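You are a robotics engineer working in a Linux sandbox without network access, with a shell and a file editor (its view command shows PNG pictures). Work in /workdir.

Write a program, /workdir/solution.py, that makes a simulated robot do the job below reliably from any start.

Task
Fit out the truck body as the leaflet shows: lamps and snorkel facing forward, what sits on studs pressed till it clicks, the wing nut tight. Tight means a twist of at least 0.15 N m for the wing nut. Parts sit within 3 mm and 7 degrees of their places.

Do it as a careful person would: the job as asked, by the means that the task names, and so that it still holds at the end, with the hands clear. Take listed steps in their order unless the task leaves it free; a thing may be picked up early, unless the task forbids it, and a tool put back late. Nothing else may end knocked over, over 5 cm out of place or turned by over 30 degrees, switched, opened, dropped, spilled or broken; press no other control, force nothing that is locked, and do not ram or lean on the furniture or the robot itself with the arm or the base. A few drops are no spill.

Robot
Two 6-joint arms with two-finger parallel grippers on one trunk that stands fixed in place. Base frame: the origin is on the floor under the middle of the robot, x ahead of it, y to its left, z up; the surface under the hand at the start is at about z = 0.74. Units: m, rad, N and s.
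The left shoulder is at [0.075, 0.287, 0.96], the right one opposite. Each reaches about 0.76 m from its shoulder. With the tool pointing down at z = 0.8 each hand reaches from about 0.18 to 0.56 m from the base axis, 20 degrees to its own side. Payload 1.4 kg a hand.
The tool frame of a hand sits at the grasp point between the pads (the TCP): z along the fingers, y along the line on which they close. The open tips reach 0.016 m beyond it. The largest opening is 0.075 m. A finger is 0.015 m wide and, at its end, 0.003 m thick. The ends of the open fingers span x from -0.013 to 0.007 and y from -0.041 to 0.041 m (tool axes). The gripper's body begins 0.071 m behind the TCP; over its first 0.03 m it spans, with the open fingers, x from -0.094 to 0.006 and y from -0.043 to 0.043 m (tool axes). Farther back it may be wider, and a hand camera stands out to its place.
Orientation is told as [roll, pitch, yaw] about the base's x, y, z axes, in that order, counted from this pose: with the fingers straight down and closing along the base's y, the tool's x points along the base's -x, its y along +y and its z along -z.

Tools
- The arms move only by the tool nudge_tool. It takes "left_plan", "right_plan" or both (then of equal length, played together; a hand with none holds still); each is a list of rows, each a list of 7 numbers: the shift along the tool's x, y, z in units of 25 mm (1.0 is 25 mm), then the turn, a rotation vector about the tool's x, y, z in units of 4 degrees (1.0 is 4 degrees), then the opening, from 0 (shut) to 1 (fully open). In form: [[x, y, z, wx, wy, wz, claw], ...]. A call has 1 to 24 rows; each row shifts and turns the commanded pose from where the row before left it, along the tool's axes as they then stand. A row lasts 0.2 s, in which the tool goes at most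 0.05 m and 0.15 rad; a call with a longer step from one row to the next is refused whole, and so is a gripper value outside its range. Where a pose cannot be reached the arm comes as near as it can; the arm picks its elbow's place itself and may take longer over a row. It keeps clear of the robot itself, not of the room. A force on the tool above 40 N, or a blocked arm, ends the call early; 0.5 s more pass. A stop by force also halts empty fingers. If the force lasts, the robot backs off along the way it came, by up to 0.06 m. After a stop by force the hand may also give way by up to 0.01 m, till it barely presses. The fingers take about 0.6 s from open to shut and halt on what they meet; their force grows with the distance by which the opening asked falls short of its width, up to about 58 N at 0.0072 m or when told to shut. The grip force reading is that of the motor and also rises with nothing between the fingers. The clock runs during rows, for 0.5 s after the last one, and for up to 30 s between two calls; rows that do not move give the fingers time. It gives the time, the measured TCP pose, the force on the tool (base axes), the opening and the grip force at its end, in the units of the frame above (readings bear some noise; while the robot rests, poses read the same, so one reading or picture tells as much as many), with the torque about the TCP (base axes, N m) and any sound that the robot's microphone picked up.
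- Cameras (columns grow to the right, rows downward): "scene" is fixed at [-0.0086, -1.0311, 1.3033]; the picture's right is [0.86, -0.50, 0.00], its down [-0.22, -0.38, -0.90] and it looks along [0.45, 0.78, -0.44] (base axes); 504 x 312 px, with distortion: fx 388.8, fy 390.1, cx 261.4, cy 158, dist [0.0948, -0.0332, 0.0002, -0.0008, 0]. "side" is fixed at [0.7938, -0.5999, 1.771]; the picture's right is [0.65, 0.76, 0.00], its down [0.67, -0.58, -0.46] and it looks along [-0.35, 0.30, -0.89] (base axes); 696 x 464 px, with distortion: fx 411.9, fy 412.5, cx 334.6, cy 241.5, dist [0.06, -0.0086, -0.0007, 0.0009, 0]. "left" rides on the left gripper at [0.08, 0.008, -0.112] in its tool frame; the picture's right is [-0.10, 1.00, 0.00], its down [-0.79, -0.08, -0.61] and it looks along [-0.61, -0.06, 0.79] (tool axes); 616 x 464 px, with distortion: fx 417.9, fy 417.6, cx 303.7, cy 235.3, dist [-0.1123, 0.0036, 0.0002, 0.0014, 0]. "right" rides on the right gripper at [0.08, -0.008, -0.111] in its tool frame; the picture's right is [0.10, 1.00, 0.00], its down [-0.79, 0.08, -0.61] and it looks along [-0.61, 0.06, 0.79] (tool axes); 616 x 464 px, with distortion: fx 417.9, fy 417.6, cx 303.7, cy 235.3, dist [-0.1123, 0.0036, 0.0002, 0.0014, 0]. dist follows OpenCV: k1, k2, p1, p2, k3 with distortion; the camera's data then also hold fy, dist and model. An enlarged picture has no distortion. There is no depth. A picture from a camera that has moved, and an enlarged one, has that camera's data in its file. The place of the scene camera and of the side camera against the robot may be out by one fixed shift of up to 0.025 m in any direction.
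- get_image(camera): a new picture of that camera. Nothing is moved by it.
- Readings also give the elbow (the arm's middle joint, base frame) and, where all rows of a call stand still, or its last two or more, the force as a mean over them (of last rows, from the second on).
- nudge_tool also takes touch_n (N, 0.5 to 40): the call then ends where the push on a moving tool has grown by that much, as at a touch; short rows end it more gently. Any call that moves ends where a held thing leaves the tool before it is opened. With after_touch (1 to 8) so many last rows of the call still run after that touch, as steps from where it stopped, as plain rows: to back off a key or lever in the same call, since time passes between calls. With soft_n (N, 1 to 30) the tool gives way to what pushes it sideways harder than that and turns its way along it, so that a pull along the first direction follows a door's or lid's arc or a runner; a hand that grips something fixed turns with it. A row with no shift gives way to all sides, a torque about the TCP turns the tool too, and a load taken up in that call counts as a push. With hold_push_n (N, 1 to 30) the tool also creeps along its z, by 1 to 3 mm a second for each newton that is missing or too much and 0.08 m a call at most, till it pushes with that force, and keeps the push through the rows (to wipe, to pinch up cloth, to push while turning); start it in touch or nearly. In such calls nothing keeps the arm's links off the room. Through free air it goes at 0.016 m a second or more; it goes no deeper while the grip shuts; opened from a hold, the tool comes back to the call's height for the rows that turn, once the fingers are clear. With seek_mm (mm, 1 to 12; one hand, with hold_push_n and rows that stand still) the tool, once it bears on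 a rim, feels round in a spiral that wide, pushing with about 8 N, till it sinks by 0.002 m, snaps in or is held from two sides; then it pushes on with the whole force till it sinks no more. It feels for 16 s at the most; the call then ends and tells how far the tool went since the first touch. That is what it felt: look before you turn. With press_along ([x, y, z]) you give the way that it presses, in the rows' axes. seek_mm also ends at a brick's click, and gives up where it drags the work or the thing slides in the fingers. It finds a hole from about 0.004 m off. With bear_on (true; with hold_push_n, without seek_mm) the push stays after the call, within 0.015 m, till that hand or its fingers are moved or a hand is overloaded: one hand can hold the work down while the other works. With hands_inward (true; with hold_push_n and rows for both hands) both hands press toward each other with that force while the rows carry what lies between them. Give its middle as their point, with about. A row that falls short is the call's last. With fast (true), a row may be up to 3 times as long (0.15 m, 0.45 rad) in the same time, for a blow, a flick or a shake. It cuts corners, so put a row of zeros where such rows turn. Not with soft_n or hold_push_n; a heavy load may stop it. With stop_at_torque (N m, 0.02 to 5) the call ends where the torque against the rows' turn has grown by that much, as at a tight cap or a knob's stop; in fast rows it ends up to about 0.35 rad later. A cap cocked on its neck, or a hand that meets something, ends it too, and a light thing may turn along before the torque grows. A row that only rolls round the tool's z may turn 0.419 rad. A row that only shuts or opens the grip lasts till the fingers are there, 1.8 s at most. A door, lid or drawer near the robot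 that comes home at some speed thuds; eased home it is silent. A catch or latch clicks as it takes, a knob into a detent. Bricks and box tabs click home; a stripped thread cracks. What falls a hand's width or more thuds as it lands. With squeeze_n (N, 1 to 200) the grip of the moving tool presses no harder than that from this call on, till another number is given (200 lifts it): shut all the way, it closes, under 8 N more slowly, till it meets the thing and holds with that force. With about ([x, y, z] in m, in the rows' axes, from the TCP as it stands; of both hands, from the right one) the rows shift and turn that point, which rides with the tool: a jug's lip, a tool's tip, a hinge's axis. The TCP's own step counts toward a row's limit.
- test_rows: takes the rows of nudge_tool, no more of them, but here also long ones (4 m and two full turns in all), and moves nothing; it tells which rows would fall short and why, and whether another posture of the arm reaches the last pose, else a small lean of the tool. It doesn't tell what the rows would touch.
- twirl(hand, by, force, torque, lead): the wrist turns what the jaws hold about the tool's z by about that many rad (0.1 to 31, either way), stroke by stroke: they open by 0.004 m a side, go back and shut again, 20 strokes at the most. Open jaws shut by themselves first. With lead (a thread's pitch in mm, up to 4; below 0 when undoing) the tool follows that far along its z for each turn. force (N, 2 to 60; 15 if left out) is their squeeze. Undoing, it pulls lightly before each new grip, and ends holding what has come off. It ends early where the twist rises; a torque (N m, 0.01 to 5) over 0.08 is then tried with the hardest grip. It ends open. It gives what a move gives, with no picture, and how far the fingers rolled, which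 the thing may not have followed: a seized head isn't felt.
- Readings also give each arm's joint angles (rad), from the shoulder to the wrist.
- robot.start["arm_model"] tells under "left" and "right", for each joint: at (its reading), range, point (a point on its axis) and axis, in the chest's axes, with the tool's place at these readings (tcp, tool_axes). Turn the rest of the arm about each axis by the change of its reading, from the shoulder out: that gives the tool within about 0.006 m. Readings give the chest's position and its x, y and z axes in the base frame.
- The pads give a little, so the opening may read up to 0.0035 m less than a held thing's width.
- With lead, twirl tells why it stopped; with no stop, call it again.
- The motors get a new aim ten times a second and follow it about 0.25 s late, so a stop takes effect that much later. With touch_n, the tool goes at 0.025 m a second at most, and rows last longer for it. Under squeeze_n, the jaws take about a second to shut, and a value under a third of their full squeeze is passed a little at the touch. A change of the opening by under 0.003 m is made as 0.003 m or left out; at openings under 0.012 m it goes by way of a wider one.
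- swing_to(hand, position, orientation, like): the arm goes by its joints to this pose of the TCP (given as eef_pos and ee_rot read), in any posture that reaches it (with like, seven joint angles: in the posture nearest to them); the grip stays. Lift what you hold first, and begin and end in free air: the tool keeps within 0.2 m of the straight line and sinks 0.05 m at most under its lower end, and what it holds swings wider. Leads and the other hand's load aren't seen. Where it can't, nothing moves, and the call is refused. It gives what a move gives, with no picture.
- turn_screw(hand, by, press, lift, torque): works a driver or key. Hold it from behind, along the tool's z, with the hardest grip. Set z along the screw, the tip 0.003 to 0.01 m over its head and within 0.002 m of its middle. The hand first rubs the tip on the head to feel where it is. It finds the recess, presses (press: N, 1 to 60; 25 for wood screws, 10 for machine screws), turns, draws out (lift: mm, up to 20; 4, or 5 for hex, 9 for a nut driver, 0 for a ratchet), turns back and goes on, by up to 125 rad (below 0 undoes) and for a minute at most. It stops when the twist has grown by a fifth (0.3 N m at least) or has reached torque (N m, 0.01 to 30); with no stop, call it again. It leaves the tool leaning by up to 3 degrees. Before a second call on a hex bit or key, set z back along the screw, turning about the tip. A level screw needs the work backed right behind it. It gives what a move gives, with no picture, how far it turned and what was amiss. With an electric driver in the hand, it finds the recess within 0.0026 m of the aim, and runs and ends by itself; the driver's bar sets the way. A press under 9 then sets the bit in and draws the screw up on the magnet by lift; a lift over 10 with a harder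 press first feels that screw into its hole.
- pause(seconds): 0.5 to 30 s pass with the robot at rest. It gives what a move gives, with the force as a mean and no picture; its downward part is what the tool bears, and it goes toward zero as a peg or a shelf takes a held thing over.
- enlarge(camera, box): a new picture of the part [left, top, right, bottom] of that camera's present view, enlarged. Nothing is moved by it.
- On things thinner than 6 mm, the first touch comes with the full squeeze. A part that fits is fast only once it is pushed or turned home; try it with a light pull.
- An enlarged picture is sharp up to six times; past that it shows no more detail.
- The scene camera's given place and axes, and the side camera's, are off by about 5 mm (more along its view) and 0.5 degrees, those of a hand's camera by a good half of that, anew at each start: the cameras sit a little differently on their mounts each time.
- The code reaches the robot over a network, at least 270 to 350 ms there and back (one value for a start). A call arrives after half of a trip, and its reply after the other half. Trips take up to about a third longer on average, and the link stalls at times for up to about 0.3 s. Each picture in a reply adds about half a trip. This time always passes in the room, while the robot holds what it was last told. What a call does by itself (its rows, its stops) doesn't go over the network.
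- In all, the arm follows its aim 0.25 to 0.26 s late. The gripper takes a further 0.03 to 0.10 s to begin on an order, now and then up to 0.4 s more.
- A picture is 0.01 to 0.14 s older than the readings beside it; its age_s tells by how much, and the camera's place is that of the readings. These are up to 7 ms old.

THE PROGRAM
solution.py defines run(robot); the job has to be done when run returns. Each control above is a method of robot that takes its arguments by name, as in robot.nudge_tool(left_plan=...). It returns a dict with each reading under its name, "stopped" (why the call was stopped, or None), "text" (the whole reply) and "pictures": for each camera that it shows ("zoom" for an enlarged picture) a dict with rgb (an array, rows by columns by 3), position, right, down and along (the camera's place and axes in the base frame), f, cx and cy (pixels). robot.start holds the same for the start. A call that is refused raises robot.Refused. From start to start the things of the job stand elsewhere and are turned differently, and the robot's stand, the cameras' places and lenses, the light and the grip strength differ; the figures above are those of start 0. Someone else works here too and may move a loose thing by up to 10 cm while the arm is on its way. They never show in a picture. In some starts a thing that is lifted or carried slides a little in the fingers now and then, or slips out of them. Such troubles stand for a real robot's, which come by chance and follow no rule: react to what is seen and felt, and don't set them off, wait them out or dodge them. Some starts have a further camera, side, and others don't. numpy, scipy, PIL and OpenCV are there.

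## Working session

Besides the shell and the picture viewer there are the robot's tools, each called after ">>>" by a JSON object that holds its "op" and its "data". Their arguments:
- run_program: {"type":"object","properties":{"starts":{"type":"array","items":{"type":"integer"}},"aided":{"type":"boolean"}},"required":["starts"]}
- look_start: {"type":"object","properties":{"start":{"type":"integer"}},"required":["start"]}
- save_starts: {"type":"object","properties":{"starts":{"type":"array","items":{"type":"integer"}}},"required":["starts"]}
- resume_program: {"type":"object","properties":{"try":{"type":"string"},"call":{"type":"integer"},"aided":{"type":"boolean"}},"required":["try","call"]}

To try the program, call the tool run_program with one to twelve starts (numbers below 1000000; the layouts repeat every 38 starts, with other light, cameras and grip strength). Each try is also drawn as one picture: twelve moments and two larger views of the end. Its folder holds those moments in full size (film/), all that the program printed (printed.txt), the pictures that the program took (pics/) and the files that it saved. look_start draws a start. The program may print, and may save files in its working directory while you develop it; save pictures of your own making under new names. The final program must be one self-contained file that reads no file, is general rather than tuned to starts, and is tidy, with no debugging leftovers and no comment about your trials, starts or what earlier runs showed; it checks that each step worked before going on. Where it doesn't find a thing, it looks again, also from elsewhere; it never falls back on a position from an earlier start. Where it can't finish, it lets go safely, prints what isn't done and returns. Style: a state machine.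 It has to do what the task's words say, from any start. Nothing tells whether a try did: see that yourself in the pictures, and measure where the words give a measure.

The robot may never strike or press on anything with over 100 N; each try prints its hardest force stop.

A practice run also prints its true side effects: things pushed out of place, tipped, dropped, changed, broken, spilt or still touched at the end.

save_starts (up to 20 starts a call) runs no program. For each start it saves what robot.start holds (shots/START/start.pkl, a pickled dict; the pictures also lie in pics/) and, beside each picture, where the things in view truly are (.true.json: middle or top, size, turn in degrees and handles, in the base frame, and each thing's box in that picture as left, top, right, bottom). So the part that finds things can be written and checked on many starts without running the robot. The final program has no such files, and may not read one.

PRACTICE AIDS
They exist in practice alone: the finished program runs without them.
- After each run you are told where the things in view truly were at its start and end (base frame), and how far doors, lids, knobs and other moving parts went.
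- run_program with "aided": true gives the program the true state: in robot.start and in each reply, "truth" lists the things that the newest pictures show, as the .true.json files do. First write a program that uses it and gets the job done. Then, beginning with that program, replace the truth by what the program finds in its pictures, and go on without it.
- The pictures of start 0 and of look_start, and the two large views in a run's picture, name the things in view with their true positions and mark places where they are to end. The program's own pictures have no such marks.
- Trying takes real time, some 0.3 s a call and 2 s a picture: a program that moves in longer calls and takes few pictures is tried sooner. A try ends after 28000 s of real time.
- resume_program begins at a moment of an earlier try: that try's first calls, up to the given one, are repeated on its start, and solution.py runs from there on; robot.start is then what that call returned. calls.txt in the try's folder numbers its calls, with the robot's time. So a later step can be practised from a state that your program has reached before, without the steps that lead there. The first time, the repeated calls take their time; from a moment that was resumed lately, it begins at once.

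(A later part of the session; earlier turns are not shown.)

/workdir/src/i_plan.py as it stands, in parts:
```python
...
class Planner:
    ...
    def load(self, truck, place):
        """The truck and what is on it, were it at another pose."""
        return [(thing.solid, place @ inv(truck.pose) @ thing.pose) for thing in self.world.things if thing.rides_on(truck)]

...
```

```bash
cd /workdir && cat src/h_survey.py; sed -n 1,213p src/b_shapes.py
```

```text
# ---------------------------------------------------------------- finding things

# paints by which things are noticed: the kinds that show each, how high it lies (mm), and its least and most area (mm2)
SIGNS = {
    'orange': (('board',), 19, 900, 4500), 'green': (('case',), 20, 600, 4500), 'blue': (('water can',), 25, 200, 2600),
    'teal': (('cooler',), 15, 100, 2600), 'yellow': (('lamp',), 14, 70, 420), 'brass': (('nut',), 7, 50, 520),
    'red': (('fuel can', 'winch', 'extinguisher'), 20, 50, 2600), 'white': (('tyre', 'cooler'), 33, 700, 2600),
    'black': (('rack', 'tyre', 'snorkel'), 12, 400, 30000), 'steel': (('bull bar',), 20, 1000, 16000),
    'wood': (('pallet',), 8, 2500, 7000),
}
WORKSPACE = np.array([(0.14, -0.85), (0.86, 0.75)])
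NEEDED = collections.Counter([name for name, _, _ in JOB] + ['truck', 'pallet'])
CELLS = np.mgrid[0.18:0.8:0.05, -0.75:0.6:0.05, TABLE_Z + 0.01:1:1].reshape(3, -1).T
PALLET_Z = TABLE_Z + 12 * MM


def coverage(view, scene, index):
    """How much the pixels that a shape of a scene would cover speak for it: their mean, and their area."""
    shape, place = scene[index]
    corners = view.pixels(carry(place, shape.corners))
    low, high = corners.min(0).clip(0, view.size - 1), corners.max(0).clip(0, view.size - 1)
    pixels = low + (high - low) * (np.indices((36, 36)).reshape(2, -1).T + 0.5) / 36
    _, which, _, paint, _ = cast(scene, view.rays(pixels))
    own = which == index
    if not own.any():
        return 0.0, 0.0
    tones = tone(view.colours(pixels[own]))
    odds = (likeness(tones, paint[own]) + 0.03) / np.maximum(likeness(tones, 0), 0.1)
    return np.log(odds).mean(), own.mean() * (high - low).prod() * (carry(place, shape.middle)[2] / view.focus[0]) ** 2


def glints(view):
    """Where sharp streaks without colour lie, as polished tubes make them, filled in."""
    streaks = cv2.GaussianBlur(sum(view.sharpness), (0, 0), 2) > 1.0
    return cv2.dilate(streaks.astype(np.uint8), np.ones((7, 7), np.uint8)) > 0


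class Surveyor:
    """Takes pictures and brings the world up to date with them."""

    def __init__(self, driver):
        self.driver, self.world, self.random = driver, driver.world, driver.random

    def read(self, view, things, strict=None):
        """Looks for known things in a view, the biggest first, and tells which are there. One of them may have to show well."""
        eye = inv(view.camera.pose @ view.offset)
        sizes = {}
        for thing in things:
            middle = carry(eye, thing.middle)
            size = thing.solid.radius / max(middle[2], 0.02)
            if middle[2] > -thing.solid.radius and view.holds(view.pixels(middle), -1.5 * size * view.focus[0]):
                sizes[thing] = size
        return {thing: self.world.see(view, thing, 0.58 if thing is strict else 0.45) for thing in sorted(sizes, key=sizes.get, reverse=True)}

    def look(self, camera, things, around=None, radius=0.0, strict=None):
        view = self.driver.picture(camera, around, radius)
        if view is None:
            return {}
        if camera.parent is not None and (around is None or radius > 0.06):
            self.world.see_grid(view)
        seen = self.read(view, things, strict)
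        snap(self.world, view, things)  # dev
        return seen

    def taken(self, view):
        """The pixels of a view that the hands, the robot's stand and known things other than the pallet account for."""
        eye = view.camera.pose @ view.offset
        scene = self.world.scene(eye)
        if view.taken[0] != len(scene):
            coarse = np.stack(np.meshgrid(np.arange(1.5, view.size[0], 4), np.arange(1.5, view.size[1], 4)), -1)
            _, which, _, paint, _ = cast(scene, view.rays(coarse.reshape(-1, 2)))
            hits = ((which >= 0) & (paint != PAINT_INDEX['wood'])).reshape(coarse.shape[:2]).astype(np.uint8)
            if view.camera.parent is not None:
                hits[view.rays(coarse)[..., 1] > 0.27] = 1
            view.taken = len(scene), cv2.dilate(cv2.resize(hits, tuple(view.size), interpolation=cv2.INTER_NEAREST), np.ones((9, 9), np.uint8))
        return view.taken[1]

    def spots(self, view, paint, height, least, most):
        """Places where a paint shows and nothing known accounts for it."""
        eye = view.camera.pose @ view.offset
        mask = glints(view) if paint == 'steel' else view.like(PAINT_INDEX[paint]) > np.maximum(0.25, view.like(0))
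        mask = mask.astype(np.uint8)
        if paint != 'steel':
            mask = cv2.morphologyEx(mask, cv2.MORPH_OPEN, np.ones((3, 3), np.uint8))
        mask &= 1 - self.taken(view)
        _, _, sizes, centres = cv2.connectedComponentsWithStats(cv2.morphologyEx(mask, cv2.MORPH_CLOSE, np.ones((5, 5), np.uint8)))
        level = inv(eye) @ shift(Z * (TABLE_Z + height * MM))
        points = on_plane(level, view.rays(centres[1:])) + Z * (TABLE_Z + height * MM)
        areas = sizes[1:, 4] * (norm(points - eye[:3, 3], axis=1) / view.focus[0] / MM) ** 2
        good = (areas > least) & (areas < most) & (points[:, :2] > WORKSPACE[0]).all(1) & (points[:, :2] < WORKSPACE[1]).all(1)
        return points[good][np.argsort(-areas[good])]

    def identify(self, view, names, spot, height=TABLE_Z):
        """The likeliest of some kinds near a spot: its name, its pose, and how good the likeness is; or None."""
        eye = view.camera.pose @ view.offset
        keep_case('identify', self.world, view, names=names, spot=spot, height=height)  # dev
        scene, trials, best = self.world.scene(eye) + [None], [], None
        blur = self.world.spread_between(None, view.camera)
        for name in names:
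            kind = KINDS[name]
            step = (15 if kind.solid.radius > 0.04 else 22.5) * DEG
            fallen = any(thing.name == name for thing in self.world.lost) and name != 'truck'
            for rest, yaw in [(rest, yaw) for rest in (kind.lies if fallen else kind.rests)
                              for yaw in np.arange(0, 2 * np.pi / (kind.folds if abs(rest[2, 2]) > 0.9 else 1) - 1e-6, step)]:
                middle = carry(resting(kind.solid, rest, spot, height), kind.solid.middle)
                along_ray = spot + (spot - eye[:3, 3]) * (middle[2] - spot[2]) / (spot[2] - eye[2, 3])
                place = resting(kind.solid, rot_z(yaw) @ rest, along_ray, height)
                scene[-1] = (kind.solid, inv(eye) @ place)
                spread = lying_spread(kind.solid, place, 3 + (0.3 if name == 'bull bar' else 0.17) * kind.solid.radius / MM, 8, kind.wobble)
                guess, score = search(view, scene, len(scene) - 1, spread, effort=0.4)
                trials.append((score, name, guess))
        trials.sort(key=lambda trial: -trial[0])
        for name in names:
            kind = KINDS[name]
            for _, _, guess in [trial for trial in trials if trial[1] == name][:6]:
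                scene[-1] = (kind.solid, guess)
                change = adjoint(inv(view.offset @ guess))
                spread = lying_spread(kind.solid, eye @ guess, 4, 6, kind.wobble) + change @ blur @ change.T
                guess = search(view, scene, len(scene) - 1, spread)[0]
                match = Match(view, scene, len(scene) - 1, spread, guess)
                scene[-1] = (kind.solid, match.place)
                likely, area = coverage(view, scene, len(scene) - 1)
                worth = likely * area + 0.01 * (match.quality - 0.35) * match.length
                if match.length > 1.5 * kind.solid.radius and (best is None or worth > best[0]):
                    best = worth, name, eye @ match.place, match.quality, likely
        if best is None:
            return None
        _, name, place, quality, likely = best
        solid = KINDS[name].solid
        points = carry(inv(eye) @ place, solid.balls[:, :3])
        shown = (view.holds(view.pixels(points)) & (cast(scene[:-1], unit(points))[0] > norm(points, axis=1))).mean()
        room = clearance(placed(place, solid.balls), [(thing.solid, thing.pose) for thing in self.world.things] + [STAND], 0)
        log('  identify', view.camera.name, names, spot, name, 'q', quality, 'l', likely, 'shown', shown, 'room', room / MM, carry(place, solid.middle))  # dev
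        _LOG['identify'] = name, place, quality, likely, shown, room  # dev
        if quality > (0.45 if name == 'truck' else 0.58) and likely > 0 and shown > (0.3 if name == 'truck' else 0.7) and room > -0.003:
            return name, place

    def enter(self, view, name, place, height=TABLE_Z):
        """Adds a thing that a view shows to the world."""
        kind = KINDS[name]
        place = settled(kind, place, height)
        thing = self.world.admit(name, place, lying_spread(kind.solid, place, 2, 2, kind.wobble) if name != 'truck' else lying_spread(kind.solid, place, 30, 3, 0.03))
        self.world.see(view, thing, 0.3)
        return thing

    def find_truck(self, view):
        for spot in self.spots(view, 'tan', 85, 12000, 200000)[:2]:
            found = self.identify(view, ('truck',), spot)
            if found:
                return self.enter(view, *found)

    def find_leaflet(self, view):
        """The leaflet stands behind the truck; it is known by its dense print on white."""
        light = view.tones[..., 0]
        busy = cv2.blur(np.abs(light - cv2.blur(light, (3, 3))), (7, 7)) > 0.012
        paper = cv2.dilate(((light > PAINT_TONES[0, 0] + 0.1) & (np.abs(view.tones[..., 1:]).max(-1) < 0.05)).astype(np.uint8), np.ones((7, 7)))
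        printed = (busy * paper).astype(np.float32)
        across, up = np.mgrid[-1.2:1.21:0.1, -0.14:1.15:0.08].reshape(2, -1)
        points, inside = MM * np.c_[149 * up, 212 * across, 260 * up], (np.abs(across) < 1.01) & (up > 0) & (up < 1)
        eye, random = view.camera.pose @ view.offset, np.random.default_rng(0)
        open_to_view = 1 - self.taken(view).astype(np.float32)
        trials, scale = np.c_[self.world.named('truck')[0].middle[None, :2] + (0.22, 0), 0], np.array([0.08, 0.12, 0.12])
        for _ in range(7):
            trials = (trials[:, None] + scale * random.normal(size=(len(trials), 1500 // len(trials), 3))).reshape(-1, 3)
            places = poses(turns(2, trials[:, 2]), np.c_[trials[:, :2], np.full(len(trials), TABLE_Z)])
            pixels = view.pixels(placed(inv(eye) @ places, np.c_[points, 0 * up])[..., :3]).astype(np.float32)
            votes = cv2.remap((printed - 0.45) * open_to_view, pixels, None, cv2.INTER_NEAREST)
            scores = votes @ np.where(inside, 1, -0.6) / inside.sum() - 0.1 * trials[:, 2] ** 2
            trials, scale = trials[np.argsort(-scores)[:15]], 0.6 * scale
        log('  leaflet', trials[0], scores.max())  # dev
        if scores.max() > 0.15:
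            place = places[scores.argmax()]
            return Thing(self.world, 'leaflet', place, lying_spread(KINDS['leaflet'].solid, place, 8, 2, 0.03))

    def missing(self):
        return [name for name, count in NEEDED.items() if len(self.world.named(name)) < count]

    def discover(self, view):
        """Looks closely at each spot in a view that may be a missing thing."""
        if 'truck' in self.missing() and not self.find_truck(view):
            return
        fallen = [thing.name for thing in self.world.lost if thing.name in ('lamp', 'winch')]
        for paint, (names, *limits) in [*SIGNS.items(), ('black', (fallen, 10, 150, 1200))]:
            tried = []
            while set(names) & set(self.missing()) and len(tried) < 5:
                spots = [spot for spot in self.spots(view, paint, *limits) if all(norm(spot - old) > 0.012 for old in tried)]
                if not spots:
                    break
                tried.append(spots[0])
                wanted = [name for name in names if name in self.missing()]
                close = self.driver.picture(view.camera, spots[0], 0.015 + 1.3 * max(KINDS[name].solid.radius for name in wanted))
                on_pallet = paint == 'orange' and all(norm(pallet.middle - spots[0]) < 0.045 for pallet in self.world.named('pallet'))
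                height = PALLET_Z if on_pallet else TABLE_Z
                found = self.identify(close, names, spots[0], height)
                if found and found[0] in wanted:
                    self.enter(close, *found, height)
                snap(self.world, close)  # dev
        boards = self.world.named('board')
        if 'pallet' in self.missing() and len(boards) == 2:
            place = pose(boards[0].pose[:3, :3], np.r_[(boards[0].middle + boards[1].middle)[:2] / 2, TABLE_Z])
            self.world.see(view, Thing(self.world, 'pallet', place, lying_spread(KINDS['pallet'].solid, place, 4, 2, 0.03)))

    def sights(self, arm, postures, points):
        """For each posture, how well the hand's camera would show each of some points, 0 to 1."""
        camera = self.world.cameras[arm.hand]
        eyes = arm.tool(postures) @ camera.local
        local = (points - eyes[:, None, :3, 3]) @ eyes[:, :3, :3]
        pixels, distance = camera.pixels(local), norm(local, axis=-1)
        shown = (local[..., 2] > 0.05) & ((pixels > 45) & (pixels < camera.size - 45)).all(-1)
        hand = [(PALM, inv(camera.local))] + [(shape, inv(camera.local) @ shift(side * Y * (arm.width / 2 - 0.004))) for shape, side in zip(FINGERS, SIDES)]
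        shown[shown] = (cast(hand, unit(local[shown]))[1] < 0) & (cast(hand, unit(local[shown]) + 0.07 * Y)[1] < 0)
        rows, columns = np.nonzero(shown)
        rising = unit(eyes[rows, :3, 3] - points[columns])
        ray = points[columns, None] + rising[:, None] * np.arange(0.012, 0.25, 0.025)[:, None]
        big = [(thing.solid, thing.pose) for thing in self.world.things if thing.name in ('truck', 'leaflet')] + self.world.obstacles()[-1:]
        shown[rows, columns] = (clearance(np.concatenate([ray, 0 * ray[..., :1]], -1), big, 0, 0.005) > 0.004) & (rising[:, 2] > 0.5)
        return shown * np.clip(0.45 / distance, 0, 1)

    def vantage(self, arm, points, weights):
        """A posture high over the table from which the hand's camera shows the most of some points, and how well it does."""
        swivel, out, height, lean, roll = self.random.uniform((-1.3, 0.12, 0.96, -0.6, -2), (1.3, 0.55, 1.12, 0.5, 2), (400, 5)).T
        spots = SHOULDERS[arm.hand] * (1, 1, 0) + np.c_[out * np.cos(swivel), out * np.sin(swivel), height]
        postures, margins = arm.posture(poses(turns(2, swivel) @ turns(1, lean) @ DOWN @ turns(2, roll), spots))
        postures = postures[(margins > 0.08) & (np.abs(spots[:, 1]) < 0.7) & (spots[:, 1] * SHOULDERS[arm.hand][1] > -0.02)]
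        postures = postures[self.driver.room(arm, postures, hand_balls(OPEN), self.world.obstacles(arm), False) > 0.039]
        sights = self.sights(arm, postures, points)
        best = (sights @ weights / (3 + norm(postures - arm.q, axis=1))).argmax()
        return postures[best], sights[best]

    def scan(self, points, weights, most):
        """Takes the hands' cameras round to show some points till nothing is missing."""
        for _ in range(most):
            if not self.missing() or weights.max() < 0.1:
                return
            options = [(arm, *self.vantage(arm, points, weights)) for arm in self.world.arms.values() if arm.held is None]
            arm, posture, sight = max(options, key=lambda option: option[2] @ weights)
            log('scan', arm.hand, posture, sight @ weights, weights.sum(), self.missing())  # dev
            weights = weights * (1 - 0.85 * sight)
            try:
                self.driver.travel(arm, posture)
            except Trouble as trouble:
                log('  trouble', trouble)  # dev
                continue
            self.take_in(self.driver.picture(self.world.cameras[arm.hand]))
            if 'truck' in self.missing() or not self.world.named('leaflet'):
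                self.overview()

    def take_in(self, view):
        if view.camera.parent is not None:
            self.world.see_grid(view)
        self.read(view, self.world.things)
        self.discover(view)
        snap(self.world, view)  # dev

    def overview(self):
        """Looks for the truck and the leaflet with the fixed cameras."""
        for camera in self.world.cameras.values():
            if camera.parent is None:
                view = self.driver.picture(camera)
                if self.world.named('truck'):
                    self.world.see(view, self.world.named('truck')[0])
                if (self.world.named('truck') or self.find_truck(view)) and not self.world.named('leaflet'):
                    self.find_leaflet(view)
                snap(self.world, view)  # dev

    def search(self):
        """Looks for what is missing, first of all round the places where things were lost."""
        if 'truck' in self.missing():
            self.overview()
        places = np.reshape([thing.middle for thing in self.world.lost], (-1, 3))
        self.scan(CELLS, 0.15 + 3 * np.exp(-0.5 * (cdist(CELLS[:, :2], places[:, :2]) / 0.08) ** 2).sum(1), 12)

    def survey(self):
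        self.overview()
        for hand in HANDS:
            view = self.driver.picture(self.world.cameras[hand])
            self.world.see_fingers(view)
            self.take_in(view)
        self.scan(CELLS, np.exp(-0.5 * (((CELLS[:, :2] - (0.3, -0.1)) / (0.27, 0.5)) ** 2).sum(1)), 24)


# ---------------------------------------------------------------- the things (mm; x forward, z up, origin under the middle)

SIDES = (1, -1)


def stud(x, y, z, square=False):
    half, shank, top, tip = 2.2, 5.6, 6.1, 1.6
    if square:
        corners = np.vstack([box((-half, half), (-half, half), (0, shank)), box((-tip, tip), (-tip, tip), (top,))])
    else:
        corners = lathe([(half, 0), (half, shank), (tip, top)], sides=12)
    return corners + (x, y, z), 'steel', 'outline'


def pane(corners, thickness, paint='glass'):
    return np.vstack([corners, np.array(corners) - thickness]), paint, 'outline'


def truck_cab():
    back, front, half, belt = -84.0, 79.0, 93.5, 83.8
    roof_back, roof_front, roof_half, roof = -78.0, 42.3, 80.8, 148.1
    cab = np.vstack([box((back, front), (-half, half), (belt - 5,)), box((roof_back, roof_front), (-roof_half, roof_half), (roof,))])
    pieces = [(rounded(cab, 3.9), 'tan', 'outline')]
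    for low, high, inward in (((72.0, 82.1, 93.9), (46.3, 72.2, 140.0), X), ((-82.0, 67.0, 104.4), (-79.2, 59.9, 138.0), -X)):
        pieces.append(pane([np.multiply(corner, (1, side, 1)) for corner in (low, high) for side in SIDES], inward))
    low_y, low_z, high_y, high_z = 91.4, 94.4, 82.1, 139.1
    for (a, b), (c, d) in (((-73.5, -21.7), (-69.2, -21.8)), ((-13.2, 62.7), (-13.3, 36.9))):
        for side in SIDES:
            pieces.append(pane(np.vstack([box((a, b), (side * low_y,), (low_z,)), box((c, d), (side * high_y,), (high_z,))]), side * Y))
    for x, y in ((23.5, 47.9), (-60.6, 58.0)):
        pieces += [stud(x, side * y, roof) for side in SIDES]
    return pieces


def truck_front():
    half, nose, hood, bumper = 95.1, 205.2, 85.8, 34.5
    pieces = [(rounded(box((-82, nose), (-half, half), (58, hood)), 1.6), 'tan', 'outline'),
              (rounded(box((192, nose), (-half, half), (14.1, 80)), 5), 'tan', 'outline'),
              (box((-94, 82), (-half, half), (4, 60)), 'tan', 'none'),
              (box((-215, 195), (-62, 62), (0, 58)), 'black', 'none'),
              (rounded(box((200, 242.7), (-89.9, 89.9), (20.4, bumper)), 3.4), 'bumper', 'outline'),
              (box((nose - 1, 207.3), (-49.6, 49.7), (53.0, 78.3)), 'grille', 'outline'),
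              stud(96.4, -79.9, hood, True)]
    stud_x = 226.9
    for side in SIDES:
        pieces += [(disc(10.7, (nose - 1, 207.8), 0, (0, side * 67.9, 66.8)), 'steel', 'outline'),
                   stud(stud_x, side * 61.9, bumper), stud(stud_x, side * 14.0, bumper)]
        pieces += [(box((x - 6.4, x + 6.9), (side * 94, side * 96.4), (71.7, 74.9)), 'black', 'outline') for x in (-64.7, -2.7)]
        for x in (138.5, -151.2):
            arch = [(x + way * u, side * 94.3, v) for way in SIDES for u, v in ((56.1, 10), (38.9, 51.3), (33.2, 56.0))]
            pieces += [(rod(arch[a], arch[b], 2.3), 'black', 'outline') for a, b in ((0, 1), (2, 5), (3, 4))]
            pieces += [(prism([(x + way * 58, 10), (x + way * 40, 58), (x + way * 68, 58), (x + way * 68, 10)], 1,
                              (side * 90, side * half)), 'tan', 'none') for way in SIDES]
    return pieces


def truck_bed():
    half, tail, front, floor, top, wall = 94.9, -231.3, -83.7, 62.3, 86.3, 4.9
    pieces = [(box((tail + 2, front), (2 - half, half - 2), (floor - 4, floor)), 'slate', 'none'),
              (rounded(box((tail, tail + wall), (-half, half), (11.9, top)), 1.7), 'tan', 'outline'),
              (box((front - 2.0, front + 2), (-half + 2, half - 2), (58, top - 2)), 'tan', 'none'),
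              (box((front - 2.3, front), (wall - half, half - wall), (floor, floor + 1)), 'tan', 'outline'),
              (box((tail + 3, tail + wall + 1 / 10), (wall - half, half - wall), (floor, floor + 1)), 'tan', 'outline'),
              (rounded(box((-242.8, -225), (-87.4, 87.4), (18.2, 31.2)), 1.5), 'bumper', 'outline')]
    for side in SIDES:
        pieces += [(rounded(box((tail, front), (side * (half - wall), side * half), (58, top)), 1.3), 'tan', 'outline'),
                   (box((tail + wall, front), (side * (half - wall - 1 / 10), side * (half - 3)), (floor, floor + 1)), 'tan', 'outline'),
                   (box((-232.0, tail + 1), (side * 76.1, side * 89.9), (56.3, 77.9)), 'red', 'outline'),
                   stud(-112.7, -50.0 + side * 14.0, floor)]
    post = (-156.6, 38.1, 0)
    pieces += [(disc(2.8, (floor, 92), at=post, sides=12), 'iron', 'outline'), (disc(2.8, (92, 104.3), at=post, sides=12), 'steel', 'outline')]
    x, y, deep, wide, rim, pitch, thick = -197.3, -52.0, 8.7, 17.7, 76.0, 11.0, 2.6
    far = pitch + deep + thick
    pieces += [(box((x + a, x + b), (y - wide - thick, y + wide + thick), (floor, rim)), 'black', 'all')
               for a, b in ((-far, thick - far), (deep - pitch, pitch - deep), (far - thick, far))]
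    pieces += [(box((x - far, x + far), (y + side * wide, y + side * (wide + thick)), (floor, rim)), 'black', 'all') for side in SIDES]
    holder, lip = (-157.4, -51.9, 0), 76.1
    return pieces + [(disc(10.4, (floor, lip), at=holder), 'black', 'all'), (disc(8.2, (lip - 1, lip + 1 / 20), at=holder), 'shade', 'outline')]


def truck():
    return truck_cab() + truck_front() + truck_bed()


def slab(length, width, low, high):
    return box((-length / 2, length / 2), (-width / 2, width / 2), (low, high))


def rack():
    deck, under, middle, rear, foot = 11.3, 8.2, -10.5, -52.8, 13.5
    pieces = [(slab(135.9, 156.7, under, deck), 'black', 'outline')]
    for side in SIDES:
        pieces += [(slab(foot, foot, 0, under) + (x, side * y, 0), 'black', 'outline') for x, y in ((rear, 58), (rear + 843 / 10, 48))]
        pieces += [(disc(2.7, (-1 / 20, 1), at=(x, side * y, 0), sides=12), 'shade', 'outline') for x, y in ((rear, 58), (rear + 843 / 10, 48))]  # dev
        pieces += [(corners, 'black', 'outline') for corners in hoop(51.2, 29.3, deck, 9.5, 2.6, 0, (-12.1, side * 76.8, 0))]
        pieces += [stud(59.4, side * y, deck, True) for y in (19.0, 56.9)]
        pieces += [stud(middle + way * 29.0, side * 46.9, deck) for way in SIDES] + [stud(-10.4 + side * 16.0, 0, deck)]
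    return pieces


def lamp():
    middle, rim = (0, 0, 18.6), 9.9
    return [(slab(13.4, 13.4, 0, 9.5), 'black', 'outline'),
            (lathe([(4.8, -7.0), (7.5, -4), (9.2, -1), (rim, 2), (rim, 7.0)], 0, middle, 32), 'black', 'outline'),
            (disc(9.0, (6, 7.3), 0, middle, 32), 'yellow', 'outline')]


def board():
    top = 7.6
    return [(slab(99.6, 27.8, 0, top), 'orange', 'all')] + \
           [(disc(2.8, (top - -0.0, top + 1 / 20), at=(side * 29.0, 0, 0), sides=12), 'hole', 'outline') for side in SIDES]


def pallet():
    width, deck = 83.7, 3.6
    return [(slab(71.5, width, 0, deck), 'wood', 'outline')] + [(slab(7.6, width, deck, 11.5) + (side * 16.0, 0, 0), 'wood', 'all') for side in SIDES]


def latches(spacing, reach, low, high):
    return [(slab(6, 1, low, high) + (way * spacing, side * (reach - 1 / 2), 0), 'steel', 'outline') for way in SIDES for side in SIDES]


def case():
    return [(rounded(slab(56.3, 34.4, 0, 28.2), 1.2), 'green', 'outline')] + latches(14.0, 18.4, 15.6, 24.2)


def snorkel():
    back, front, low, top, half = -5.5, 9.3, 56.7, 70.1, 5.2
    head = prism([(back, low), (front, low), (front, top), (-0.7, top), (back, 65.5)], 1, (-half, half))
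    return [(slab(19.3, 17.4, 0, 10.4), 'black', 'outline'), (disc(5.6, (9, 58), sides=16), 'black', 'outline'),
            (head, 'black', 'outline'), (box((7, front + 4 / 5), (-5, 5), (58, 69)), 'grille', 'none')]


def winch():
    plate, inner, outer = 8.1, 11.0, 22.8
    return [(slab(21.9, 45.7, 0, plate), 'grey', 'all'), (disc(8.4, (-inner, inner), 1, (0, 0, 17.4)), 'steel', 'outline')] + \
           [(rounded(slab(19.7, outer - inner, plate - 1, 26.6) + (0, side * (inner + outer) / 2, 0), 2.8), 'red', 'outline')
            for side in SIDES]


def bull_bar():
    half, rung = 61.7, 40.5
    return [(corners, 'steel', 'outline') for corners in hoop(half, 72.1, 9, 16.3, 4.0, 1, (0, 0, 0))] + \
           [(rod((0, -half, rung), (0, half, rung), 2.3), 'steel', 'outline')] + \
           [(slab(22.0, 14.0, 0, 10.1) + (0, side * half, 0), 'steel', 'all') for side in SIDES]


def can(paint):
    body = np.vstack([slab(15.4, 33.3, 0, 37.1), slab(13.8, 26.2, 30, 40.9)])
    return [(body, paint, 'outline'), (disc(3.8, (41.5, 44.8), sides=16), 'black', 'outline'), (slab(2, 26, 40, 45), paint, 'none')]


def cooler():
    seam = 28.2
    return [(rounded(slab(34.1, 50.1, 0, seam + 1), 0.5), 'teal', 'outline'), (rounded(slab(34.8, 50.9, seam, 36.3), 2.0), 'white', 'outline')]


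def extinguisher():
    radius = 6.7
    return [(lathe([(radius, 0), (radius, 33.4), (5.7, 36.9), (2.2, 39.8)]), 'red', 'outline'),
            (disc(radius + 1 / 10, (16.4, 29.0)), 'white', 'outline'), (disc(2.4, (39, 44), sides=12), 'steel', 'none'),
            (disc(3.9, (43.8, 46.1), sides=16), 'black', 'outline')]


def ring(inner, outer, ends, count=12):
    """The sectors of a thick-walled tube."""
    angles = np.linspace(0, 2 * np.pi / count, 3)
    outline = np.vstack([outer * np.c_[np.cos(angles), np.sin(angles)], inner * np.c_[np.cos(angles), np.sin(angles)][::2]])
    return [prism(outline, 2, ends) @ rot_z(k * angles[-1]) for k in range(count)]


def tyre():
    top, tread, rim, hub, web = 32.7, 46.6, 25.5, 8.0, 5
    return [(corners, 'black', 'outline') for corners in ring(rim, tread, (0, top), 16)] + \
           [(corners, 'white', 'outline') for corners in ring(23.3, rim, (web, top), 16)] + \
           [(disc(rim, (0, web)), 'white', 'none'), (disc(hub, (web, top)), 'white', 'outline'),
            (disc(3.2, (top, top + 1 / 5), sides=16), 'hub', 'outline')]


def wing_nut():
    wing = [(5, 1.7), (15.2, 7.8), (15.9, 12.1), (15.6, 17.1), (13.4, 18.7), (9.1, 17.7), (5, 10.9)]
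    thick = 1.8
    return [(lathe([(6.5, 0), (6.9, 0.3), (6.8, 10.4), (6.5, 10.6)]), 'brass', 'outline')] + \
           [(prism([(side * u, v) for u, v in wing], 0, (-thick, thick)), 'brass', 'outline') for side in SIDES]


def leaflet():
    return [(prism([(0, 0), (2, 0), (151, 259), (149, 260)], 1, (-212, 212)), 'white', 'outline'),
            (prism([(6, 0), (180, 0), (130, 215)], 1, (-190, 190)), 'white', 'none')]


def finger():
    """The finger on the tool's +y side, when shut."""
    base, knee, tip, front = -59.9, -8.1, 16.1, 5.6
    back_knee, back_tip = -25.0, -6.1
    ribs = [((front, 2.8, tip - 1), (back_tip, 2.2, tip)), ((front, 6.4, knee), (back_knee, 5.0, knee)),
            ((front, 15.9, -32.2), (-38.8, 8.0, -30.6)), ((front, 26.6, base), (-64.0, 17.3, base))]
    pieces = [(np.array([(x, y * outer, z) for x, y, z in lower + upper for outer in (0, 1)]), 'finger', 'outline')
              for lower, upper in zip(ribs, ribs[1:])]
    return pieces + [(box((-94, front), (0, 21), (-71.0, base)), 'finger', 'none')]


def palm():
    return [(box((-80, -8), (-48, 48), (-92, -78)), 'finger', 'none'), (box((-80, 5), (-45, 45), (-80, -68)), 'finger', 'none'),
            (disc(29, (-200, -90), at=(-44, 0, 0), sides=12), 'finger', 'none')]


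def stand():
    """The robot's own table, mast and shoulders."""
    return [(box((-90, 165), (-437, 437), (815, 865)), 'black', 'none'), (disc(45, (860, 1500), at=(-10, 0, 0), sides=8), 'black', 'none')] + \
           [(disc(55, (860, 1010), at=(65, side * 300, 0), sides=8), 'black', 'none') for side in SIDES]
```

```bash
cd /workdir && cat dev/g.sh; for r in 0 7 13 21; do echo == $r; grep -A400 -E "TAKE (snorkel|bull)" runs/046_start$r/log.txt | grep -E "TAKE|shut|in hand" | grep -A2 -E "TAKE (snorkel|bull)" | grep -v "^--" | cut -c1-150 | sed 's/ q \[.*//' ; done | head -120
```

```text
#!/bin/bash
# g.sh run [pattern]: the main events of a run
grep -nE "${2:-TROUBLE|PLAN|TAKE|FIT|ENTERED|LEFT|POKE|PUT|!!|keep|press|Error}" /workdir/runs/$1*/log.txt | sed 's/^.*log.txt://; s/; the commanded.*//' | cut -c1-${3:-175}
== 0
 138.8 TAKE snorkel right (0, 0, 22) [1 0 0] lean 4.25
 181.2   shut 10.40 of 11.40 58.30 [0.10 -0.15 0.57 0.71 1.41 0.72]
 183.4   in hand [0.04 -0.25 -0.69 -0.70 -1.25 -0.51] [0.33 0.88 0.70 0.67 0.63 0.70]
 207.8 TAKE snorkel right (0, 0, 22) [1 0 0] lean 48.08
 239.7   shut 10.40 of 11.40 57.60 [0.18 0.16 -0.50 0.08 0.32 -0.70]
 241.9   in hand [0.26 -0.13 -0.10 -0.06 -0.22 0.31] [0.44 0.61 0.98 0.58 0.56 0.85]
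 262.0 TAKE snorkel right (0, 0, 22) [-0.71 0.71 0] lean 7.68
 281.9   shut 14.80 of 11.40 58.10 [0.30 0.06 -0.68 0.93 0.44 -0.40]
 286.9 TAKE snorkel right (0, 0, 22) [0.00 1 0] lean 14.85
 316.4   shut 10.70 of 11.40 57.90 [0.24 -0.23 0.45 0.35 0.20 0.03]
 318.7   in hand [-0.48 0.17 -0.96 0.38 0.14 -1.13] [0.55 0.38 0.92 0.51 0.58 0.90]
 468.2 TAKE bull bar right (0, 62, 19) [0 1 0] lean 43.53
 500.6   shut 7.80 of 8.00 58.20 [-0.37 -0.37 0.16 0.25 -0.17 1.21]
 502.9   in hand [0.49 -0.17 -0.01 0.12 0.27 -1.14] [0.47 0.30 0.62 0.34 0.33 0.31]
 710.8 TAKE bull bar right (0, -62, 19) [0 1 0] lean 43.62
 748.4   shut 7.80 of 8.00 57.40 [-0.76 -0.13 -0.13 0.38 0.46 0.35]
 750.7   in hand [0.99 -0.37 0.28 -0.21 -0.36 -0.39] [0.46 0.29 0.59 0.34 0.32 0.31]
== 7
 249.4 TAKE snorkel right (0, 0, 42) [1 0 0] lean 40.69
 292.8   shut 10.50 of 11.40 54.30 [-0.17 0.26 0.10 -0.12 0.20 -0.73]
 295.1   in hand [-0.18 -0.16 -0.75 -0.32 0.88 0.03] [0.57 0.75 0.97 0.66 0.63 0.92]
 318.8 TAKE snorkel right (0, 0, 22) [-0.71 0.71 0] lean 14.34
 349.5   shut 10.50 of 11.40 54.50 [-0.19 0.46 -0.19 0.51 0.29 -1.05]
 351.7   in hand [-0.48 0.56 -0.36 -0.10 0.20 1.08] [0.41 0.43 0.95 0.51 0.49 0.77]
 499.9 TAKE bull bar left [-0.91 1.90 73.34] [0.94 -0.34 0.01] lean 48.00
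 711.8 TAKE bull bar right (0, 0, 40.5) [0 0 1] lean 6.97
 770.0   shut 4.80 of 5.00 54.30 [-0.55 -0.19 0.96 -0.54 1.15 0.09]
 772.2   in hand [0.61 -0.19 0.29 -0.57 -0.29 -0.03] [0.91 0.42 0.24 0.37 0.76 0.42]
 788.4 TAKE bull bar right (0, 62, 19) [0 1 0] lean 43.58
 815.4   shut 12.60 of 8.00 54.40 [-0.49 -0.53 -0.42 -0.10 -0.07 0.25]
 820.4 TAKE bull bar right (0, 62, 52) [0 1 0] lean 36.34
 850.5   shut 8.80 of 8.00 54.50 [-0.74 0.16 -0.29 0.50 0.38 -0.72]
 852.7   in hand [0.72 1.24 -9.62 4.84 15.38 1.63] [0.55 0.56 0.93 0.36 0.32 0.32]
 891.4 TAKE bull bar right (0, 0, 40.5) [0 0 1] lean 6.20
 936.1   shut 4.80 of 5.00 54.00 [0.26 -0.27 0.61 0.13 -0.42 -0.31]
 938.3   in hand [-0.28 -0.24 -0.52 -0.34 0.16 -0.34] [0.75 0.43 0.23 0.37 0.58 0.42]
 953.6 TAKE bull bar right (0, -62, 19) [0 1 0] lean 43.66
 979.5   shut 12.90 of 8.00 54.20 [-0.80 -0.32 0.47 -0.29 0.26 -0.69]
 984.7 TAKE bull bar right (0, -62, 52) [0 1 0] lean 34.68
1013.5   shut 8.20 of 8.00 53.20 [0.12 -0.01 -0.12 0.09 0.13 -0.05]
1015.7   in hand [0.15 -0.35 0.86 -0.04 1.70 3.51] [0.48 0.32 0.57 0.33 0.34 0.28]
1044.7 TAKE bull bar right (0, 0, 72.1) [1 0 0] lean 14.79
1073.3   shut 7.80 of 8.00 54.10 [0.00 1.31 -0.36 -0.49 0.28 -0.09]
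1075.5   in hand [-0.09 0.01 0.33 0.30 -0.31 0.07] [3.05 2.64 0.80 2.01 2.40 2.40]
1209.0 TAKE bull bar right (0, 0, 72.1) [1 0 0] lean 15.45
1238.4   shut 7.50 of 8.00 54.40 [0.27 0.89 0.24 0.50 -0.21 -0.16]
1240.5   in hand [0.66 -0.25 -0.47 2.32 0.43 -0.79] [0.47 0.81 0.75 0.44 0.36 0.36]
== 13
 363.5 TAKE snorkel right (0, 0, 42) [1 0 0] lean 19.91
 417.6   shut 9.60 of 11.40 57.90 [-0.78 -0.31 -0.30 0.02 -0.62 0.03]
 419.9   in hand [0.97 0.08 0.16 0.92 1.74 0.27] [0.74 1.29 0.39 1.39 0.83 1.49]
 490.2 TAKE snorkel right (0, 0, 22) [1 0 0] lean 2.19
 552.3   shut 9.60 of 11.40 58.70 [0.36 -0.25 -0.06 0.40 0.06 1.61]
 554.6   in hand [-0.11 0.63 0.05 -0.17 -0.03 0.11] [0.30 0.99 0.59 0.72 0.68 0.74]
 570.7 TAKE snorkel right (0, 0, 22) [1 0 0] lean 46.89
 608.2   shut 10.40 of 11.40 57.90 [0.10 0.29 0.48 -0.20 0.02 -0.35]
 610.5   in hand [-0.45 -0.20 -0.09 -0.01 0.36 0.09] [0.46 0.65 1.09 0.58 0.55 0.88]
 637.4 TAKE snorkel right (0, 0, 22) [0.00 1 0] lean 1.56
 665.0   shut 10.70 of 11.40 58.40 [-0.49 0.01 0.50 0.08 0.70 0.20]
 667.7   in hand [0.81 0.19 -0.66 0.09 -0.86 0.01] [0.65 0.36 0.86 0.48 0.58 0.98]
 910.9 TAKE snorkel right (0, 0, 22) [0.00 1 0] lean 1.51
 971.8 TAKE case right [-0.10 -0.49 22.94] [0.38 -0.90 -0.21] lean 14.39
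1043.2 TAKE snorkel right (0, 0, 22) [1 0 0] lean 10.87
1097.3   shut 10.40 of 11.40 58.20 [-0.20 0.70 0.40 0.59 0.17 -0.40]
1099.5   in hand [1.94 -0.58 0.70 -0.49 0.82 0.21] [0.28 1.00 0.45 0.68 0.63 0.71]
1119.8 TAKE snorkel right (0, 0, 22) [1 0 0] lean 49.05
1152.5   shut 10.40 of 11.40 57.80 [0.62 0.18 -0.12 0.07 1.19 -0.59]
1154.8   in hand [-1.22 0.26 -0.41 0.41 0.21 0.64] [0.46 0.65 0.98 0.59 0.54 0.88]
1178.0 TAKE snorkel right (0, 0, 22) [-0.71 0.71 0] lean 8.03
1201.7   shut 14.80 of 11.40 57.60 [-0.67 -0.75 0.03 0.05 -0.13 -0.12]
1207.1 TAKE snorkel right (0, 0, 63) [0 1 0] lean 0.72
1266.0   shut 11.10 of 10.40 58.00 [-0.37 -0.13 0.10 -0.18 -0.03 0.77]
1268.2   in hand [1.39 -0.23 -0.54 -0.28 -0.32 -0.99] [0.62 0.35 1.03 0.45 0.56 0.68]
1723.8 TAKE snorkel right (0, 0, 22) [0.00 1 0] lean 0.64
1781.1 TAKE snorkel right (0, 0, 63) [0 1 0] lean 4.21
1826.4   shut 0.00 of 10.40 44.00 [-0.11 -0.82 1.24 0.72 0.69 1.03]
== 21
 396.8 TAKE snorkel left (0, 0, 42) [1 0 0] lean 40.42
 453.9   shut 14.50 of 11.40 56.40 [0.94 -0.53 -0.07 -2.09 -0.60 -0.99]
 459.4 TAKE board left (0, 0, 5) [0 1 0] lean 0.72
 915.0 TAKE snorkel right (0, 0, 22) [1 0 0] lean 18.22
 958.3   shut 10.30 of 11.40 56.00 [0.48 0.48 0.37 -0.19 -0.29 -0.87]
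 960.5   in hand [-0.24 -0.26 0.04 0.67 0.25 -0.51] [0.47 0.86 0.69 0.78 0.60 1.01]
 974.7 TAKE snorkel left (0, 0, 42) [1 0 0] lean 47.76
1017.6   shut 14.90 of 11.40 56.10 [-0.19 -0.34 -0.21 -0.33 -0.28 -0.03]
1022.6 TAKE snorkel left (0, 0, 42) [1 0 0] lean 47.76
1057.2   shut 14.90 of 11.40 56.60 [0.24 0.27 0.57 -0.13 0.09 -0.04]
1062.2 TAKE snorkel right (0, 0, 42) [1 0 0] lean 40.25
1114.4   shut 10.30 of 11.40 55.70 [-0.29 0.18 0.02 -0.15 -0.14 -1.17]
1116.6   in hand [1.02 -0.39 -1.08 -2.10 -1.04 0.15] [0.60 0.74 1.13 0.63 0.64 0.93]
1142.8 TAKE snorkel right (0, 0, 22) [0.71 0.71 0] lean 7.01
1177.5   shut 15.00 of 11.40 55.90 [-0.03 -0.03 -0.22 0.03 0.77 0.12]
1182.3 TAKE snorkel right (0, 0, 22) [0.00 1 0] lean 7.08
1243.3   shut 10.60 of 11.40 55.70 [0.37 0.22 -0.05 0.08 -0.08 0.49]
1245.5   in hand [-0.11 -0.44 0.16 0.15 -0.23 -0.81] [0.66 0.33 0.74 0.47 0.66 0.79]
1277.3 TAKE snorkel left (0, 0, 42) [0.71 0.71 0] lean 29.93
1328.3   shut 17.70 of 11.40 56.30 [-0.09 -0.13 -0.36 0.34 -0.32 1.20]
1333.3 TAKE snorkel left (0, 0, 42) [0.71 0.71 0] lean 30.01
1366.5   shut 17.70 of 11.40 56.10 [-0.34 0.13 -0.06 -0.04 0.19 -0.19]
```

```bash
cd /workdir && cat > tmp/q1.py <<'E'
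import pickle,glob,numpy as np
for f in sorted(glob.glob('runs/0[34]*/world.pkl')):
    try: w=pickle.load(open(f,'rb'))
    except Exception as e: continue
    for n,p in w:
        if n=='nut': print(f, p[:3,3].round(3), 'pitch', round(np.degrees(np.arccos(p[2,2]))), 'roll', round(np.degrees(np.arcsin(p[2,1]))), 'yaw of axis', round(np.degrees(np.arctan2(p[1,2],p[0,2]))))
E
python tmp/q1.py | awk '{k=$1; sub(/runs\/[0-9]*_/,"",k); print}' | tail -30; dev/g.sh 046_start0 | awk -F: '$1>0' | tail -32 | cut -c1-150
```

```text
runs/030_start14/world.pkl [0.342 0.071 0.747] pitch 88 roll 0 yaw of axis 60
runs/031_start14/world.pkl [0.342 0.071 0.747] pitch 88 roll 0 yaw of axis 60
runs/032_start19/world.pkl [0.273 0.347 0.747] pitch 88 roll 2 yaw of axis 175
runs/032_start2/world.pkl [0.242 0.293 0.747] pitch 91 roll -1 yaw of axis -142
runs/033_start19/world.pkl [0.273 0.348 0.747] pitch 90 roll 2 yaw of axis 175
runs/034_start19/world.pkl [0.273 0.348 0.747] pitch 90 roll 2 yaw of axis 175
runs/035_start19/world.pkl [0.274 0.348 0.747] pitch 90 roll 2 yaw of axis 175
runs/036_start19/world.pkl [0.273 0.348 0.747] pitch 91 roll 2 yaw of axis 175
runs/037_start19/world.pkl [ 0.827 -0.106  0.752] pitch 121 roll -21 yaw of axis -87
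runs/037_start2/world.pkl [0.242 0.294 0.747] pitch 93 roll -1 yaw of axis -143
runs/041_start19/world.pkl [ 0.828 -0.105  0.752] pitch 121 roll -21 yaw of axis -87
runs/042_start14/world.pkl [0.341 0.072 0.747] pitch 90 roll 0 yaw of axis 60
runs/042_start19/world.pkl [0.274 0.347 0.747] pitch 90 roll -1 yaw of axis 176
runs/042_start2/world.pkl [0.242 0.292 0.747] pitch 91 roll 0 yaw of axis -143
runs/043_start19/world.pkl [0.273 0.349 0.747] pitch 91 roll 1 yaw of axis 176
runs/043_start2/world.pkl [0.241 0.296 0.747] pitch 91 roll -1 yaw of axis -142
runs/043_start36/world.pkl [0.245 0.365 0.747] pitch 90 roll 1 yaw of axis 8
runs/044_start2/world.pkl [0.241 0.296 0.747] pitch 91 roll -1 yaw of axis -142
runs/045_start0/world.pkl [0.374 0.274 0.747] pitch 91 roll 0 yaw of axis 171
runs/045_start13/world.pkl [0.515 0.16  0.747] pitch 88 roll -2 yaw of axis 162
runs/045_start21/world.pkl [0.307 0.409 0.747] pitch 91 roll 0 yaw of axis -106
runs/045_start7/world.pkl [0.42  0.304 0.747] pitch 90 roll 0 yaw of axis 101
runs/046_start0/world.pkl [0.276 0.3   0.747] pitch 92 roll 17 yaw of axis 88
runs/046_start13/world.pkl [0.514 0.155 0.746] pitch 87 roll -2 yaw of axis 162
runs/046_start21/world.pkl [0.307 0.41  0.747] pitch 89 roll -2 yaw of axis -106
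runs/046_start7/world.pkl [0.42  0.304 0.747] pitch 90 roll 0 yaw of axis 101
1474:1576.6 PLAN tow [4.16 5.10 5.00 4.90 4.80 1.80]
1475:1576.6 TAKE truck left (-125, -92.4, 80) [0 1 0] lean 14.88 q [-0.46 0.52 1.88 0.64 1.83 -1.97]
1541:1651.3 == keep 795 8 
1543:1651.3 PLAN nut direct inf best 11.12 further 9.20 take 0.35 final 1.24 211
1544:1651.3 TAKE nut left (0, 0, 13) [0 1 0] lean 22.38 q [-0.06 0.33 2.46 -0.04 1.62 0.07]
1570:1692.2 PUT nut [0.32 0.26 0.75] lean 27.33
1594:1711.5 == keep 822 8 
1595:1711.5 PLAN rescue nut 0.08 0.22
1596:1711.5 TAKE nut left [-1.40 2.36 10.09] [-0.11 -0.39 -0.91] lean 0.00 q [-0.32 0.31 2.49 0.34 1.59 1.76]
1612:1734.9 PUT nut [0.30 0.39 0.75] lean 17.95
1622:1758.4 TROUBLE put_down the nut is not where it was
1636:1764.8 == keep 848 8 
1638:1764.8 PLAN rescue nut 0.08 0.18
1639:1764.8 TAKE nut left [-1.53 2.06 10.21] [0.10 0.38 0.92] lean 0.00 q [0.09 0.30 2.50 0.33 1.58 1.65]
1655:1808.8 PUT nut [0.32 0.40 0.75] lean 12.75
1665:1823.7 == keep 869 8 
1666:1823.7 PLAN rescue nut 0.08 0.18
1667:1823.7 TAKE nut left [-2.48 1.47 9.99] [0.11 -0.38 -0.92] lean 8.00 q [0.60 0.45 2.30 0.40 1.71 -1.51]
1682:1858.6 PUT nut [0.34 0.37 0.75] lean 7.93
1694:1880.5 == keep 892 8 
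1695:1880.5 PLAN rescue nut 0.07 0.18
1696:1880.5 TAKE nut left [-2.32 -0.79 9.20] [-0.10 -0.31 0.95] lean 8.00 q [0.46 0.38 2.41 0.34 1.71 -1.65]
1709:1906.9 PUT nut [0.36 0.40 0.75] lean 8.07
1719:1923.5 == keep 912 8 
1720:1923.5 PLAN rescue nut 0.08 0.17
1721:1923.5 TAKE nut left [-2.18 0.56 8.81] [-0.07 0.29 0.95] lean 8.00 q [0.37 0.48 2.17 0.37 1.48 -0.68]
1737:1951.4 PUT nut [0.28 0.30 0.75] lean 9.13
1745:1967.3 == keep 933 8 
1746:1967.3 PLAN rescue nut 0.10 0.20
1747:1967.3 TAKE nut left [-2.00 0.03 12.50] [0.16 0.90 0.41] lean 0.00 q [0.20 0.32 2.47 0.35 1.58 -0.86]
1762:1988.4 TROUBLE fetch the fingers missed the nut
1763:1993.5 == keep 946 8 
```

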